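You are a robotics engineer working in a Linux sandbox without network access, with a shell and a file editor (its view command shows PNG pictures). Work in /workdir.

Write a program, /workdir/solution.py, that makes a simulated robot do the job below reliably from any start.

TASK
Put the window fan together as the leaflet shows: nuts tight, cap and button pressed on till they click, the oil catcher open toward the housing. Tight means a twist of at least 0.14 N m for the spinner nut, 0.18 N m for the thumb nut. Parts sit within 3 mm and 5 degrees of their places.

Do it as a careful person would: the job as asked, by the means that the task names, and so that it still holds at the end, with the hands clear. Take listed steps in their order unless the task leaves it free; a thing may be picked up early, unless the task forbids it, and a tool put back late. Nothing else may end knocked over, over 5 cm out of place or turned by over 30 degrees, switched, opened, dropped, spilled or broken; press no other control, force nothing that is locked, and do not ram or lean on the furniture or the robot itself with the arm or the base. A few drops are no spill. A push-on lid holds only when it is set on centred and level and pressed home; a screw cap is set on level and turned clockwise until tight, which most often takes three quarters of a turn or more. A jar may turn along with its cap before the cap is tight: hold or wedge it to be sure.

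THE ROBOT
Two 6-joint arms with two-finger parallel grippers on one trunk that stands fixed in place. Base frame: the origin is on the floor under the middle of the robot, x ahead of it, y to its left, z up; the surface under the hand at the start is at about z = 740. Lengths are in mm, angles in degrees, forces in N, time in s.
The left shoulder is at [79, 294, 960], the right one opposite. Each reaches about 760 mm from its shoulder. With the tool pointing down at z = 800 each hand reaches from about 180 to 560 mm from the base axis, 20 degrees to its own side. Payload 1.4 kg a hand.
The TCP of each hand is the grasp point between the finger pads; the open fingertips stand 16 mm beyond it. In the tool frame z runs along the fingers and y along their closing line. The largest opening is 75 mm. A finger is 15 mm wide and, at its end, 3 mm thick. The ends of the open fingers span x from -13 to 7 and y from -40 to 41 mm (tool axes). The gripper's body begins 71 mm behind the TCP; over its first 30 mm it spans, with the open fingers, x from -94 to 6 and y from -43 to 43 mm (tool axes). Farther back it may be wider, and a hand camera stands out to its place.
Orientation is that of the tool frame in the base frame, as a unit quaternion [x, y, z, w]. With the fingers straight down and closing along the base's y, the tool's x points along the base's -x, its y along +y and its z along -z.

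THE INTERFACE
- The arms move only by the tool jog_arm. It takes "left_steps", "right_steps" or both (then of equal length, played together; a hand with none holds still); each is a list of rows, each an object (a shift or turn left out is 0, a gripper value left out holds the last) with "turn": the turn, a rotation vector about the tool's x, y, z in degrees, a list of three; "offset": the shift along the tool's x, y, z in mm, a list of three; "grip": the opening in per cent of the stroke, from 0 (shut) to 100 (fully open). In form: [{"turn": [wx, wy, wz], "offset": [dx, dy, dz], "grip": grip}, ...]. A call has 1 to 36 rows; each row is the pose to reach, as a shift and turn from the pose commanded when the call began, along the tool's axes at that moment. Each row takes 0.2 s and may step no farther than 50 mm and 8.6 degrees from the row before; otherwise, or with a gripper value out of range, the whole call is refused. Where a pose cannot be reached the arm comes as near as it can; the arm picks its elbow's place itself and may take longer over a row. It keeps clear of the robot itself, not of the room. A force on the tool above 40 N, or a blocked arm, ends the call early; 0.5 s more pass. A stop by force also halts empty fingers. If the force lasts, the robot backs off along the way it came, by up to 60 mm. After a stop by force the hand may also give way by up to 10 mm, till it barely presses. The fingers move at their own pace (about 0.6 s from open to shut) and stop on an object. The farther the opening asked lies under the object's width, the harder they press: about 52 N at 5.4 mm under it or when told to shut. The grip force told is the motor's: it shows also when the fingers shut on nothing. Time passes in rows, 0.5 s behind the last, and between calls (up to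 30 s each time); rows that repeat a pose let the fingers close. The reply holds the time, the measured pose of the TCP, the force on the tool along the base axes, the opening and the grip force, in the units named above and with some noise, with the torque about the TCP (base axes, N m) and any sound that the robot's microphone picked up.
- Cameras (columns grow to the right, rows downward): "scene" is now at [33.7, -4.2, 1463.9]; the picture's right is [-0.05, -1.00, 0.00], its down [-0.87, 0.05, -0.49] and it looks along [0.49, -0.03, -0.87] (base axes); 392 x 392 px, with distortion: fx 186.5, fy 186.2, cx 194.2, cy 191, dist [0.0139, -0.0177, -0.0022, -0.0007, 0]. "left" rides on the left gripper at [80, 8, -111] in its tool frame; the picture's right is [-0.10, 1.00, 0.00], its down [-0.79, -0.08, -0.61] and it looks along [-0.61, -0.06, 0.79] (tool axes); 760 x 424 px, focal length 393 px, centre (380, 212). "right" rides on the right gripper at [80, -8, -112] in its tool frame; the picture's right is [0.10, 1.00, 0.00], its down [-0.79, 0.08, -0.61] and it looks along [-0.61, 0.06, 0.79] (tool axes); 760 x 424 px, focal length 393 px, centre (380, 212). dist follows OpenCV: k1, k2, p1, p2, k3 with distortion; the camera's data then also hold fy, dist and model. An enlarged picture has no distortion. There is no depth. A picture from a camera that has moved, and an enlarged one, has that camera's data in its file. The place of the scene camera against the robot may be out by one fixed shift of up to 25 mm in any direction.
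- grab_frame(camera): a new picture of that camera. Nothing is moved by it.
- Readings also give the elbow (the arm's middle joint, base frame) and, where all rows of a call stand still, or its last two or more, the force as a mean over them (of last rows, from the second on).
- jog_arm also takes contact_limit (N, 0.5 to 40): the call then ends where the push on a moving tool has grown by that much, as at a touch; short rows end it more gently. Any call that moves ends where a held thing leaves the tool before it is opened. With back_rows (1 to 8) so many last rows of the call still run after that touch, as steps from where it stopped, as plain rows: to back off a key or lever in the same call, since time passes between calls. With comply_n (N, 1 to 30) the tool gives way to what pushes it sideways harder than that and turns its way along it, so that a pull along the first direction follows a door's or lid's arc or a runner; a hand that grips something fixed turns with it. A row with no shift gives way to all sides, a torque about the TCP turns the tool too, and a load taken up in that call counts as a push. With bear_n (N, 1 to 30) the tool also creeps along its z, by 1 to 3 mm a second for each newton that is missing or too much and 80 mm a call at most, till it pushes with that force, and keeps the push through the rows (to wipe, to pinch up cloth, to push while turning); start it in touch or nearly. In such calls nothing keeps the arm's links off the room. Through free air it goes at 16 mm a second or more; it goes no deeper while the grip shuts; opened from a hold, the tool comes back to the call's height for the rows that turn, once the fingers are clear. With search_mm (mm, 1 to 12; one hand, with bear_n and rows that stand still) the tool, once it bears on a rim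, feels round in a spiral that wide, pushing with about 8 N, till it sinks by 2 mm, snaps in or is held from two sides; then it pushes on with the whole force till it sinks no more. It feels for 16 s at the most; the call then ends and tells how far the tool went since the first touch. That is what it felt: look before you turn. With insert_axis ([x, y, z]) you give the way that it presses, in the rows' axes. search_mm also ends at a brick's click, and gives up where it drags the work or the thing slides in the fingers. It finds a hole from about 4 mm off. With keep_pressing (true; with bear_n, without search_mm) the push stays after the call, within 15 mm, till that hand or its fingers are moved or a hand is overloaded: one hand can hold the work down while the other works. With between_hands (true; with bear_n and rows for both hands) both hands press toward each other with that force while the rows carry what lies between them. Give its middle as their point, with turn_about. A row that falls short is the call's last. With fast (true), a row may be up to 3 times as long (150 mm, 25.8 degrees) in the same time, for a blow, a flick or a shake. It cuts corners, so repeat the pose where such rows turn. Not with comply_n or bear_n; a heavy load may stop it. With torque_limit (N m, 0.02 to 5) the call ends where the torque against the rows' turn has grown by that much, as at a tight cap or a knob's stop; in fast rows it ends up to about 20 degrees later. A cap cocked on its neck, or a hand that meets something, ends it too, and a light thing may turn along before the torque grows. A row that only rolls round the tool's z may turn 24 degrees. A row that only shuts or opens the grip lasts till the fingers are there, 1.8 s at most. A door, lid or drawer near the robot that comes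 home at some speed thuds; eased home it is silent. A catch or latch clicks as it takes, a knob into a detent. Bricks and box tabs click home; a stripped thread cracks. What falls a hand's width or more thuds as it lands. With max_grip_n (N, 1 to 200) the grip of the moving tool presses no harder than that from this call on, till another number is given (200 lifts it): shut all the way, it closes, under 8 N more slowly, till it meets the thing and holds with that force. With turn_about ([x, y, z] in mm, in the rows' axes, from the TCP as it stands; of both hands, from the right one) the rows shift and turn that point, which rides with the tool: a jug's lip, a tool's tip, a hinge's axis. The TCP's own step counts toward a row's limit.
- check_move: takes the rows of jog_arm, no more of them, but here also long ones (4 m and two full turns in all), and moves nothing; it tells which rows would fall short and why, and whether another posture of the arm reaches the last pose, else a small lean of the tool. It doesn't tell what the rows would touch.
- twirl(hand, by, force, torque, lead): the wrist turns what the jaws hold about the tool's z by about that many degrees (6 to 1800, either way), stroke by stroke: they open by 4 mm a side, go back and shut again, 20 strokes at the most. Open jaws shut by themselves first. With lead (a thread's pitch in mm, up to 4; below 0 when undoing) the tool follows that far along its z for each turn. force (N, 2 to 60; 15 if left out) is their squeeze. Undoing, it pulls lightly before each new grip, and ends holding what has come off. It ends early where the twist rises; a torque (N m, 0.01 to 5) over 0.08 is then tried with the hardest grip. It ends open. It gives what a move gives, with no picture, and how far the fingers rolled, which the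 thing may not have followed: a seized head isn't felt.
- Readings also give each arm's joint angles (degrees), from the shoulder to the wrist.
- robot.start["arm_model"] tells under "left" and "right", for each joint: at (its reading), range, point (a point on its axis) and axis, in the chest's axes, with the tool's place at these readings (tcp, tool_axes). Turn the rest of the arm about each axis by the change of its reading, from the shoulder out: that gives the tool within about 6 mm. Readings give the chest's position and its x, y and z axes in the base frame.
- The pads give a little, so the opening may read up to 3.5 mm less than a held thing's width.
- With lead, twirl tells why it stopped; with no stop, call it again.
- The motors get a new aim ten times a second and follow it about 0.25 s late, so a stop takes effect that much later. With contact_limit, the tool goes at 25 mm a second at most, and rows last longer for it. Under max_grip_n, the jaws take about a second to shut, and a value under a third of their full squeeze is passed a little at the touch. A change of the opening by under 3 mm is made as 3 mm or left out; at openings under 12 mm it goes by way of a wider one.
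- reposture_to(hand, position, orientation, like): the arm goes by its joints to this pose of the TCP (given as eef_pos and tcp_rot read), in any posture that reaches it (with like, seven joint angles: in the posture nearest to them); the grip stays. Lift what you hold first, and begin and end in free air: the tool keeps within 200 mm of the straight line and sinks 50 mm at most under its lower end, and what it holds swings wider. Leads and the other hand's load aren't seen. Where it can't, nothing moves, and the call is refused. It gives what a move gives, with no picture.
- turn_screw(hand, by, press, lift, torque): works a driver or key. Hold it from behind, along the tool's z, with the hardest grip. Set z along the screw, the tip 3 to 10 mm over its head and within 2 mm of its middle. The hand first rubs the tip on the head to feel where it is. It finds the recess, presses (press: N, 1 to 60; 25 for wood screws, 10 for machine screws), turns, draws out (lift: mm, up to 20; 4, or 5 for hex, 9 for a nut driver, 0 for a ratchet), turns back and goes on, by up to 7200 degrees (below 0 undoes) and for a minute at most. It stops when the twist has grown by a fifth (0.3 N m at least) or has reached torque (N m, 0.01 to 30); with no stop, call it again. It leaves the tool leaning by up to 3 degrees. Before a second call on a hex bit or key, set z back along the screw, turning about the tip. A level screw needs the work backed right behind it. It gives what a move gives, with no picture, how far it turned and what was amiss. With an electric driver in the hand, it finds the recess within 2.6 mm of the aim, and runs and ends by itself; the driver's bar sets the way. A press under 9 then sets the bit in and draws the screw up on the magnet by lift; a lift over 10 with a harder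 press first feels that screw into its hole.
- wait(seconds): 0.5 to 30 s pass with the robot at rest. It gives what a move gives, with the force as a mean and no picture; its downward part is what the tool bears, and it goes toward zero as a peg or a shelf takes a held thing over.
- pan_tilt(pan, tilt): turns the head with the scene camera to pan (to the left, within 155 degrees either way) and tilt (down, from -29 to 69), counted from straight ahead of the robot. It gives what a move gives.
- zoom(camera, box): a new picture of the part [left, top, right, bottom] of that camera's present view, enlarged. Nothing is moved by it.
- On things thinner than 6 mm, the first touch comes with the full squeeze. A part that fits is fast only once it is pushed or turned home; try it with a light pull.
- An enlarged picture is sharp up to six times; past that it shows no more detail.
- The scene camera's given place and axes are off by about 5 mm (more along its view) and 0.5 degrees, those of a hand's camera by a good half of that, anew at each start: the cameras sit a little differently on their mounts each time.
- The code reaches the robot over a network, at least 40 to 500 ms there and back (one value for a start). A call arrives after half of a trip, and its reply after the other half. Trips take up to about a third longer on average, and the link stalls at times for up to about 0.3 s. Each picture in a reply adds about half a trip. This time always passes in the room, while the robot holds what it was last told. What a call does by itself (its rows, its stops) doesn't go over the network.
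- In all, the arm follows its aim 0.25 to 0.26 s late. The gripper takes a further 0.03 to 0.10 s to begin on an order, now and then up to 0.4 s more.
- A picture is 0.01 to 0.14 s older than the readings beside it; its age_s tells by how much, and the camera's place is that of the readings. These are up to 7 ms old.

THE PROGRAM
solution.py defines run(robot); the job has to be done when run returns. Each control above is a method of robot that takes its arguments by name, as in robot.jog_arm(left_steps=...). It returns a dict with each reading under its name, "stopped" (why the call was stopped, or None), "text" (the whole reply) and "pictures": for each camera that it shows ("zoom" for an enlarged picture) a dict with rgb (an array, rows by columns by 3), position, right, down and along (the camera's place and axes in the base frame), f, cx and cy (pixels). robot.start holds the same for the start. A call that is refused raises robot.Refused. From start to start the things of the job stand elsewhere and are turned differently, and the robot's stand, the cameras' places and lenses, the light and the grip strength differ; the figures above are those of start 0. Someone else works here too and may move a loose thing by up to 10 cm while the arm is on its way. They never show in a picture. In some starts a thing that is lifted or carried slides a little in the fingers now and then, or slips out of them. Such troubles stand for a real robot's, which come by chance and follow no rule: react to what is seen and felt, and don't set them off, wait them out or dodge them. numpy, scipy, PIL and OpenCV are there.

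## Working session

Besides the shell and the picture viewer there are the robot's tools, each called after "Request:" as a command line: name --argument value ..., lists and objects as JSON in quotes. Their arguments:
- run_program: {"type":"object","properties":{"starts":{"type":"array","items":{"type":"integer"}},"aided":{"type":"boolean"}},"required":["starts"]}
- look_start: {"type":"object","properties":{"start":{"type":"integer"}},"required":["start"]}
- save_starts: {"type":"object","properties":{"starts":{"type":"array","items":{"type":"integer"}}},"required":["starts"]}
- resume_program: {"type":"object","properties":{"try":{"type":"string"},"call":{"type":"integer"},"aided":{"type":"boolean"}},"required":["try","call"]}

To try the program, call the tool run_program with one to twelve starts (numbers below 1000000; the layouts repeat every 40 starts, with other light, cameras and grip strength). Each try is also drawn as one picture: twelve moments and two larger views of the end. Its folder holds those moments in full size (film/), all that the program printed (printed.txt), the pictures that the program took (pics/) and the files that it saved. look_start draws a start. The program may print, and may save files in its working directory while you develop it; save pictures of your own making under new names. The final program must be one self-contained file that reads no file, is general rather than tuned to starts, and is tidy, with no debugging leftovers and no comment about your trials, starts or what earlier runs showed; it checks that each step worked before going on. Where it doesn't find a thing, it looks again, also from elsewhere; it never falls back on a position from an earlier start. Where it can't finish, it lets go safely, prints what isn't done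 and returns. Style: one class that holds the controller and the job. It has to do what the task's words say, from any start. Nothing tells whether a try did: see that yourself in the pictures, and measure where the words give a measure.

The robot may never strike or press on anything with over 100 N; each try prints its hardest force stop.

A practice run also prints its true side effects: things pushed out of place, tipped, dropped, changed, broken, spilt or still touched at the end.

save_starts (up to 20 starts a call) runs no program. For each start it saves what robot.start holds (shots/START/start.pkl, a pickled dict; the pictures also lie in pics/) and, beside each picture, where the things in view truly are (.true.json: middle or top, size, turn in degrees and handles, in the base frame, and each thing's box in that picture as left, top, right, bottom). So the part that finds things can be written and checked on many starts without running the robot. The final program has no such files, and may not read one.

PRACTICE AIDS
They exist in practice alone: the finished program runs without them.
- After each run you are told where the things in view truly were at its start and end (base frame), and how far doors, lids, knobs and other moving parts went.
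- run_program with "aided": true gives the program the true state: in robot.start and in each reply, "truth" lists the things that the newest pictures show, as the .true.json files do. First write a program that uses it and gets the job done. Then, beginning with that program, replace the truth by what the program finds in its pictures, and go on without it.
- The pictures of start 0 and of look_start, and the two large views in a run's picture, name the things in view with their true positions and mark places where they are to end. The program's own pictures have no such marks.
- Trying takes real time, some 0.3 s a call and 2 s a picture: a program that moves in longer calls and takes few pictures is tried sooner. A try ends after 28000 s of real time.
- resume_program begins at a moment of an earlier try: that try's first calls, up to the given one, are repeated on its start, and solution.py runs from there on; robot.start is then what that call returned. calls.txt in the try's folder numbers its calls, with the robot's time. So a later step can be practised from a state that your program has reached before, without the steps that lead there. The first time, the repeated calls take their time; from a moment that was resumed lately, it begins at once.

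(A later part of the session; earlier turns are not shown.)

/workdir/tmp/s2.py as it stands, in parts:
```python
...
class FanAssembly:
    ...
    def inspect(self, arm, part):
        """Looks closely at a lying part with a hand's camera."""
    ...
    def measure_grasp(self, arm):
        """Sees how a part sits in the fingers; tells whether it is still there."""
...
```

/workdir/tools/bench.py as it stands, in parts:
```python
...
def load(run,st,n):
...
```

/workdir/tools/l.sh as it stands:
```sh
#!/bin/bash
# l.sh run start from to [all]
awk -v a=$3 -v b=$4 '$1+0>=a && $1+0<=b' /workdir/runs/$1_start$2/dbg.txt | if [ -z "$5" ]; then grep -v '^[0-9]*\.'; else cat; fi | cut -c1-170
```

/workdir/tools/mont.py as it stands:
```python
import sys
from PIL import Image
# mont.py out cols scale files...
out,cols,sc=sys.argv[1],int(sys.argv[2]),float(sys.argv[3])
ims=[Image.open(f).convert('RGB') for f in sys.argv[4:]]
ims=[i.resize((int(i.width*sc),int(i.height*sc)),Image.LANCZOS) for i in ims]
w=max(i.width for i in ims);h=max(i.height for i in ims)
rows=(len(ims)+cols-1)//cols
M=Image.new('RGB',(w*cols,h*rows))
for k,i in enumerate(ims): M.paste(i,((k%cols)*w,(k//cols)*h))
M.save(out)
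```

```bash
cd /workdir; pgrep -af snap013; cat tmp/r1.txt tmp/r2.txt; ls -la runs/013_start*/snap.pkl; grep -h -E 'stroke|TROUBLE' runs/013_start{0,5,7}/dbg.txt | head -30; tools/l.sh 013 7 341 420 all | grep -v -E 'options|settle' | cut -c1-130 | head -40
```

```text
Not done: fan guard, thumb nut, thumb nut, guard cap, oil catcher, speed button. With the first of these, it isn't where it was.
replay ends at 706 jog_arm jog_arm
replay ends at 321 zoom zoom
Not done: red washer, spinner nut, fan guard, thumb nut, thumb nut, guard cap, oil catcher, speed button. With the first of these, it isn't where it was.
replay ends at 376 jog_arm jog_arm
replay ends at 201 jog_arm jog_arm
-rw-r--r-- 1 agent agent 3313506 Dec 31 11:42 runs/013_start1/snap.pkl
-rw-r--r-- 1 agent agent 6439575 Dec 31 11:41 runs/013_start2/snap.pkl
-rw-r--r-- 1 agent agent 2826388 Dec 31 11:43 runs/013_start5/snap.pkl
-rw-r--r-- 1 agent agent 2290102 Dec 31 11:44 runs/013_start7/snap.pkl
-rw-r--r-- 1 agent agent 1699188 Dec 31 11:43 runs/013_start8/snap.pkl
220 TROUBLE it isn't where it was
324 stroke right 20 10.00
505 stroke left 11 30.01
683 stroke right 22 0.01
1148 TROUBLE it doesn't go on
268 TROUBLE it didn't come up well
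276 TROUBLE the arm was stopped on its way
291 TROUBLE it isn't where it was
398 stroke right 21 4.99
483 TROUBLE the fingers missed it
485 stroke right 21 4.99
507 TROUBLE the fingers missed it
509 stroke right 21 4.99
517 TROUBLE the fingers missed it
519 stroke right 21 4.99
605 stroke right 10 35.00
794 stroke right 22 0.01
1231 TROUBLE it doesn't go on
1551 TROUBLE it doesn't go on
1881 TROUBLE it doesn't go on
2195 TROUBLE it doesn't go on
2476 TROUBLE it doesn't go on
2502 TROUBLE the hand doesn't get to its place
256 TROUBLE it didn't come up well
289 stroke right 21 0.01
443 stroke right 22 0.01
589 stroke right 21 4.99
666 TROUBLE the fingers missed it
668 stroke right 21 4.99
677 TROUBLE the arm was stopped on its way
341.   spin 1400 True 0.05 0.05 0.11 T[0,-1,4]/0/91
347.   spin 1500 True 0.03 0.03 0.06 T[0,-1,4]/0/-8
348.   spin 1600 True 0.05 0.05 -0.29 T[0,-1,2]/0/-108
354.   spin 1700 True 0.07 0.08 -0.58 T[0,-1,2]/0/151
355.   spin 1800 True 0.02 0.02 -0.81 T[0,-1,2]/0/50
361.   spin 1900 True 0.03 0.03 -1.15 T[0,-1,2]/0/-50
362.   spin 2000 True 0.03 0.03 -1.52 T[0,-1,2]/0/-149
368.   spin 2100 True 0.06 0.06 -2.12 T[0,-1,2]/0/112
369 TEXT ['stopped in row 7 (right hand): the torque grew by the amount asked; the commanded pose is now the measured one']
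370.   spin 2160 False -0.01 -0.01 -2.47 T[0,-1,0]/0/50
375   tighten 2 0.14 0.14 T[0,-1,0]/0/50
376   tighten 4 0.30 0.30 T[0,-1,0]/0/49
377   tighten 6 0.21 0.21 T[0,-1,0]/0/47
378   tighten 8 0.22 0.22 T[0,-1,0]/0/45
379   tighten 10 0.36 0.36 T[0,-1,0]/0/44
380   tighten 12 0.44 0.44 T[0,-1,0]/0/44
385  seat using 0.96 146 [-1.1 -0.8 0.1 -0. ] part 0.84 [-1.8 -1.7 3.4 0.2 0.3 0. ]
385  gap [-0.3 -0.5 1.7] 0.38 T[0,-1,0]/0/44
385 DONE spinner nut T[0,-1,0]/0/44 t 914.60
385 plan fan guard 4.71 direct 4.71 pick 2.65 place 1.41 True
385   way right [0. 0. 50.] -10 [2. 69. 39. 67. 12. -108.] [25. 18. 113. 46. -8. 97.]
388 inspect fan guard 0.85 [ 635.1 -372.7 780. ] tilt 0 dir 84 yaw 90.0 | err [ 1.5 -1.1 0. ] tilt 0 yaw -90.0
393  gripped 38.90 [-0.4 0.5 3.1 0.1 0.1 -0.1]
395 held fan guard 0.87 [-0.44 -0.01 0.46 -0.22 -0.07 0.16] 38.90
396 watch 0.94 [ 376. -107.6 804.5] tilt 0 dir 167 yaw 87.7 | err [-0.1 0.5 5.5] tilt 0 yaw 88.0
400  seat using 0.81 38 [0.9 -0.8 -0.7 0.5] part 0.83 [0.1 -0.1 0. -0. -0.1 0. ]
402  seat using 0.92 50 [0.1 0.9 -0.2 -0.1] part 0.84 [0. -0. -0. 0. -0. 0.]
405   lower 13.48 14.66 [-0.5 0.1 14.7 -0.1 0.1 -0.1] T[0,0,15]/0/88
406   lower 8.48 8.24 [-0.5 -0.4 8.2 -0.2 0. -0. ] T[0,0,9]/0/88
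407   lower -1.80 -0.73 [-0.4 -0.3 -0.7 -0.1 0.1 0. ] T[0,0,0]/0/88
411  seat using 0.81 102 [-1.1 0. 0.1 0.2] part 0.87 [-0.1 0.2 0.2 -0.1 -0.1 0.1]
411  gap [0.6 1.4 -0.8] 0.32 T[1,0,0]/0/88
411 DONE fan guard T[1,0,0]/0/88 t 970.20
411 plan thumb nut 3.56 direct 3.56 pick 1.19 place 2.30 True
411   way right [0. 0. 9.] 0 [-12. 52. 80. 47. 2. -82.] [40. 4. 127. 47. 2. -28.]
414 inspect thumb nut 0.96 [ 506.7 -455.4 759.3] tilt 0 dir 33 yaw -0.0 | err [-0.9 -1.5 1.3] tilt 0 yaw 1.0
420  gripped 25.40 [0.9 -1.4 0.7 0.3 0.1 0.2]
```

```bash
cd /workdir && tools/l.sh 013 0 215 237 | cut -c1-170; tools/l.sh 013 7 244 275 | cut -c1-170; tools/l.sh 013 7 660 690 | cut -c1-190; cat > tmp/a.py <<'EOF'
import sys; sys.path.insert(0,'/workdir/tools')
from bench import *
for st,ns,name in ((2,(633,649,664,680,703),'guard'),(2,(234,),'washer'),(1,(295,313,333,353),'washer'),(5,(263,289,291),'washer')):
    for n in ns:
        s=load('013',st,n); t=time.time()
        try: s.inspect(s.arm,s.P[name])
        except RuntimeError as e: print(e)
s=load('013',1,284); s.measure_grasp(s.arm)
EOF
python tmp/a.py | grep -v options | cut -c1-150
```

```text
217  seat using 0.86 211 [-0.5 -0.4 -0.3 -0.1] part 0.96 [-0.8 0.4 -1.7 0. 0.7 -0. ]
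217  gap [-0.8 0.3 -0.6] 0.25 T[-1,1,0]/0/-151
217 DONE grease ring T[-1,1,0]/0/-151 t 438.10
217 plan fan wheel 5.21 direct 5.21 pick 1.50 place 2.16 True
217   way left [0. 0. 27.] 20 [-18. 39. 99. 28. -14. -45.] [-40. 59. 54. 46. 0. -2.]
220 inspect fan wheel 0.44 NONE
220 TROUBLE it isn't where it was
233 watch 0.91 [454.1 -54.8 804.5] tilt 0 dir -165 yaw -86.7 | err [-0.2 0.4 5.5] tilt 0 yaw -86.0
233 plan fan wheel 5.21 direct 5.21 pick 1.67 place 2.16 True
233   way left [0. 0. 27.] 20 [-11. 48. 82. 32. -10. -29.] [-40. 59. 54. 46. 0. -2.]
236 inspect fan wheel 0.99 [539.4 204.3 766.3] tilt 0 dir -115 yaw 0.0 | err [-0.6 2. 1.3] tilt 0 yaw -90.0
248 inspect spinner nut 0.90 [ 420.5 -240.6 759.6] tilt 24 dir 87 yaw -77.8 | err [-2.8 1.4 0.6] tilt 29 yaw -11.0
248 plan spinner nut 8.82 direct 8.82 pick 1.87 place 2.26 True
248   way right [0. 0. 9.] -20 [7. 37. 108. 39. 6. 87.] [27. 45. 83. 66. -10. 37.]
251 inspect spinner nut 0.92 [ 422.1 -241.7 758.7] tilt 25 dir 92 yaw -77.6 | err [-1.2 0.3 -0.3] tilt 29 yaw -11.0
254  gripped 30.70 [0.8 0.4 1.2 -0.1 -0.1 -0.1]
256 held spinner nut 0.37 [0.08 0.03 0.46 -2.12 -0.6 -0.58] 30.70
256 TROUBLE it didn't come up well
264 plan spinner nut 8.33 direct 8.33 pick 1.93 place 2.26 True
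264   way right [0. 0. 11.] -30 [3. 38. 108. 37. -2. 82.] [23. 50. 79. 72. -18. 41.]
267 inspect spinner nut 0.81 [ 422.6 -241.4 760.5] tilt 29 dir 91 yaw -77.3 | err [-1.7 0.7 1.5] tilt 30 yaw -11.0
270  gripped 30.70 [0.6 -0.2 0.2 0.1 -0.1 -0. ]
272 held spinner nut 0.59 [-0.99 0.03 2.73 -0.47 1.73 -0.32] 30.70
273 watch 0.93 [ 376.1 -107.4 804.5] tilt 0 dir 167 yaw 87.7 | err [-1. 0.7 5.5] tilt 0 yaw 88.0
666 TROUBLE the fingers missed it
668 stroke right 21 4.99
672  seat using 0.87 109 [0.2 -0.2 -0.4 -0.1] guard 0.89 241 [0.4 0.5 -0.4 -0.1] part 0.88 [0.2 -0. -5.9 0. -0.3 -0. ]
672  gap [0.1 -0. -0.1] 0.24 T[1,-1,-1]/0/-102
676 TEXT ['stopped in row 1 (right hand): the held thing left the tool; the commanded pose is now the measured one']
677 TROUBLE the arm was stopped on its way
679 stroke right 21 4.99
683  seat using 0.91 109 [0.6 -0.2 -0.3 -0.2] guard 0.87 234 [0.9 0.4 -0.4 -0.2] part 0.89 [0.6 -0.2 -0.2 0.2 -0. -0. ]
683  gap [0.1 -0. -0.1] 0.36 T[-1,2,-1]/0/-101
633.   free 99.89 100.21 [0.2 0.2 -0.2 0. 0. 0. ]
633 inspect fan guard 0.72 [ 618.3 -367.4 777.7] tilt 2 dir 53 yaw 132.8 | err [ 2.6 -6.7 -2.3] tilt 0 yaw 133.0
649.   free 96.65 96.26 [0.1 0.1 -0.1 0. -0.1 0. ]
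649 inspect fan guard 0.71 [ 612.3 -370.6 779.3] tilt 1 dir 54 yaw 131.2 | err [-3.3 -9.9 -0.7] tilt 0 yaw 133.0
664.   free 41.62 41.65 [0.1 0.1 -0.1 0.1 -0. -0.1]
664 MISS fan guard 0.48
664.   free 63.17 63.41 [0.1 0.1 -0.1 0.2 0. 0.2]
664 MISS fan guard 0.57
it isn't where it was
680.   free 115.76 118.04 [0.7 0.8 -0.7 0.2 -0.1 0.2]
680 inspect fan guard 0.74 [ 612. -367.6 778. ] tilt 1 dir 98 yaw 132.2 | err [ 1.4 -9.9 -2. ] tilt 0 yaw 133.0
703.   free 7.91 10.10 [-0.1 -0.2 0.2 -0.1 -0.2 0.1]
703 MISS fan guard 0.39
703.   free 11.79 5.45 [-1.2 -0.7 1.3 -0.5 -0.6 -0.5]
703 MISS fan guard 0.38
it isn't where it was
234.   free -4.11 -2.98 [-0.6 0.2 0.3 0.7 1.3 -0.1]
234 MISS red washer 0.30
234.   free 37.09 66.03 [1. -0.2 -1.6 0.4 2.4 -0. ]
234 inspect red washer 0.94 [660.1 233.3 742.6] tilt 4 dir -8 yaw 0.0 | err [-11.4 1.9 -17.4] tilt 0 yaw -90.0
295.   free 12.06 16.76 [-3.2 1.1 1.9 -0.5 -1.4 -0.5]
295 MISS red washer 0.53
295.   free 7.67 10.03 [-2.8 1.3 1.8 -0.8 -2.4 5.1]
295 MISS red washer 0.51
it isn't where it was
313.   free 16.89 17.36 [-0.7 0.3 0.3 -0. -1.3 0.4]
313 MISS red washer 0.56
313.   free 15.44 15.69 [0.8 -0.2 -0.4 1.1 2.6 2.7]
313 MISS red washer 0.53
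it isn't where it was
333.   free 13.94 13.36 [-0.2 0.1 0.1 -0. -0.2 -0.3]
333 MISS red washer 0.59
333.   free 12.63 13.61 [-0.6 -0.1 0.2 0.2 3. 13.9]
333 MISS red washer 0.53
it isn't where it was
353.   free 11.43 14.27 [-1.3 0.7 0.7 0. -0.8 0.2]
353 MISS red washer 0.53
353.   free 9.93 6.80 [1.9 -0.9 -1. 1.8 3.2 0.3]
353 MISS red washer 0.55
it isn't where it was
263.   free 64.72 65.39 [0.4 -0.1 -0.2 0.1 -0. -0. ]
263 inspect red washer 0.99 [662.6 41.3 756.4] tilt 1 dir -33 yaw 0.0 | err [-0.3 1.4 -3.6] tilt 0 yaw -90.0
289.   free 38.19 39.74 [1.3 -0.5 -0.9 0.4 1.3 -0. ]
289 inspect red washer 0.66 [653.7 51.3 760.1] tilt 95 dir -17 yaw 86.5 | err [-0.3 0.4 3.1] tilt 20 yaw -88.0
291.   free 12.05 13.02 [3.6 -1.5 -1.4 3.5 5.2 4.7]
291 MISS red washer 0.46
291.   free 19.25 19.27 [0.4 -0.1 -0.2 0.1 0.1 -0.5]
291 MISS red washer 0.59
it isn't where it was
284 held red washer 0.97 [2.59 -0.25 1.71 -1.56 0.96 1.96] 24.00
```

```bash
cd /workdir && python tools/mont.py tmp/m.png 3 0.66 tmp/o0633_inspect.jpg tmp/o0664_inspect.jpg tmp/o0703_inspect.jpg tmp/o0295_inspect.jpg tmp/o0263_inspect.jpg runs/013_start7/o0256_held.jpg runs/013_start7/o0272_held.jpg runs/013_start0/o0220_inspect.jpg runs/013_start7/o0251_inspect.jpg
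```

```text
(no output)
```

View /workdir/tmp/m.png

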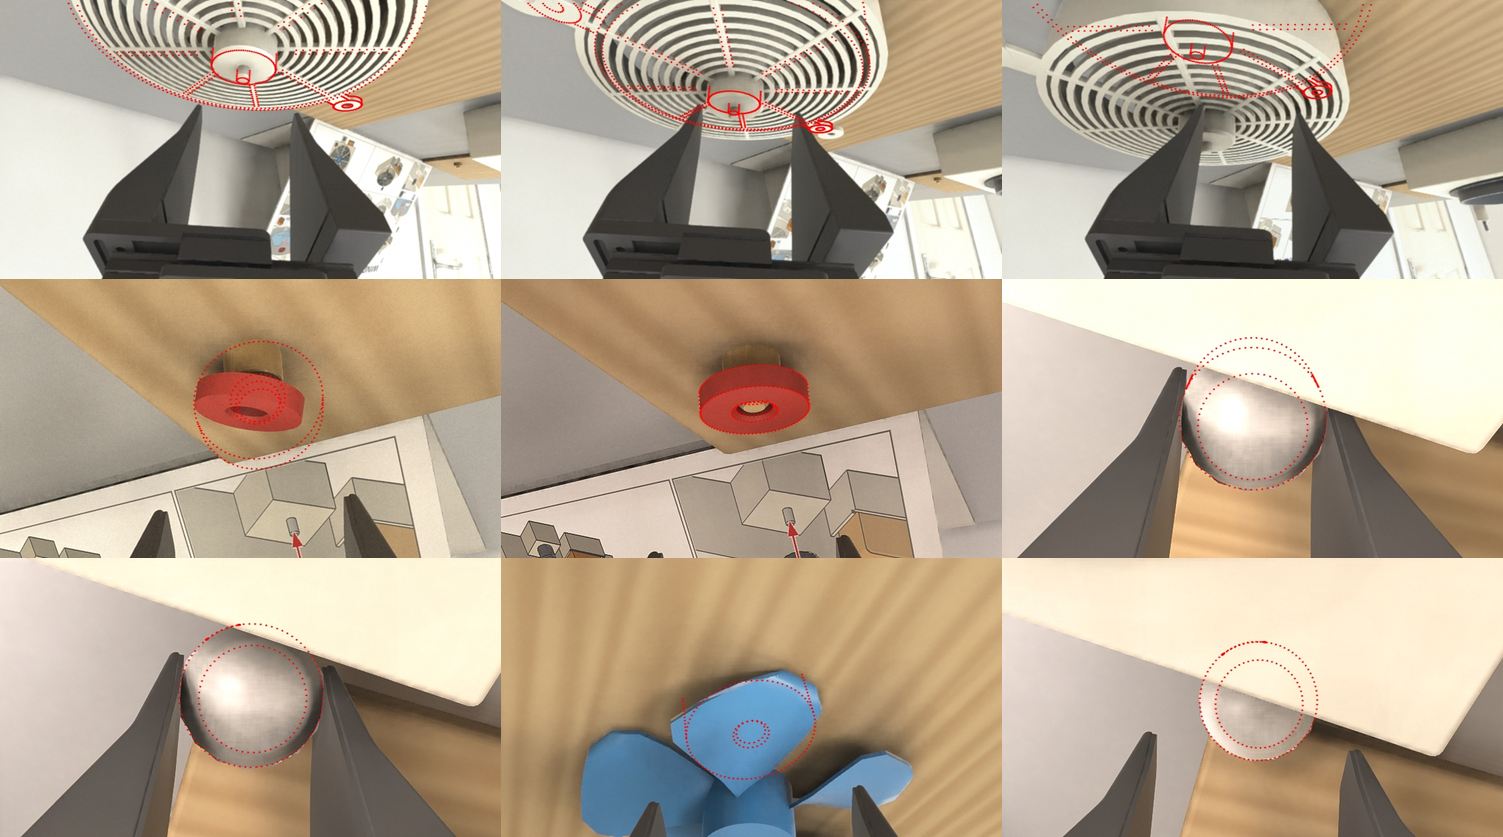

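```bash
cd /workdir && python - <<'EOF'
import cv2,glob,numpy as np
ims=[cv2.resize(cv2.imread(glob.glob(f'shots/{s}/**/*scene.png',recursive=True)[0])[80:260,:],None,fx=2,fy=2,interpolation=cv2.INTER_CUBIC) for s in (8,11,15,19)]
cv2.imwrite('tmp/m.png',np.vstack([np.hstack(ims[:2]),np.hstack(ims[2:])]))
EOF
```

```text
(no output)
```

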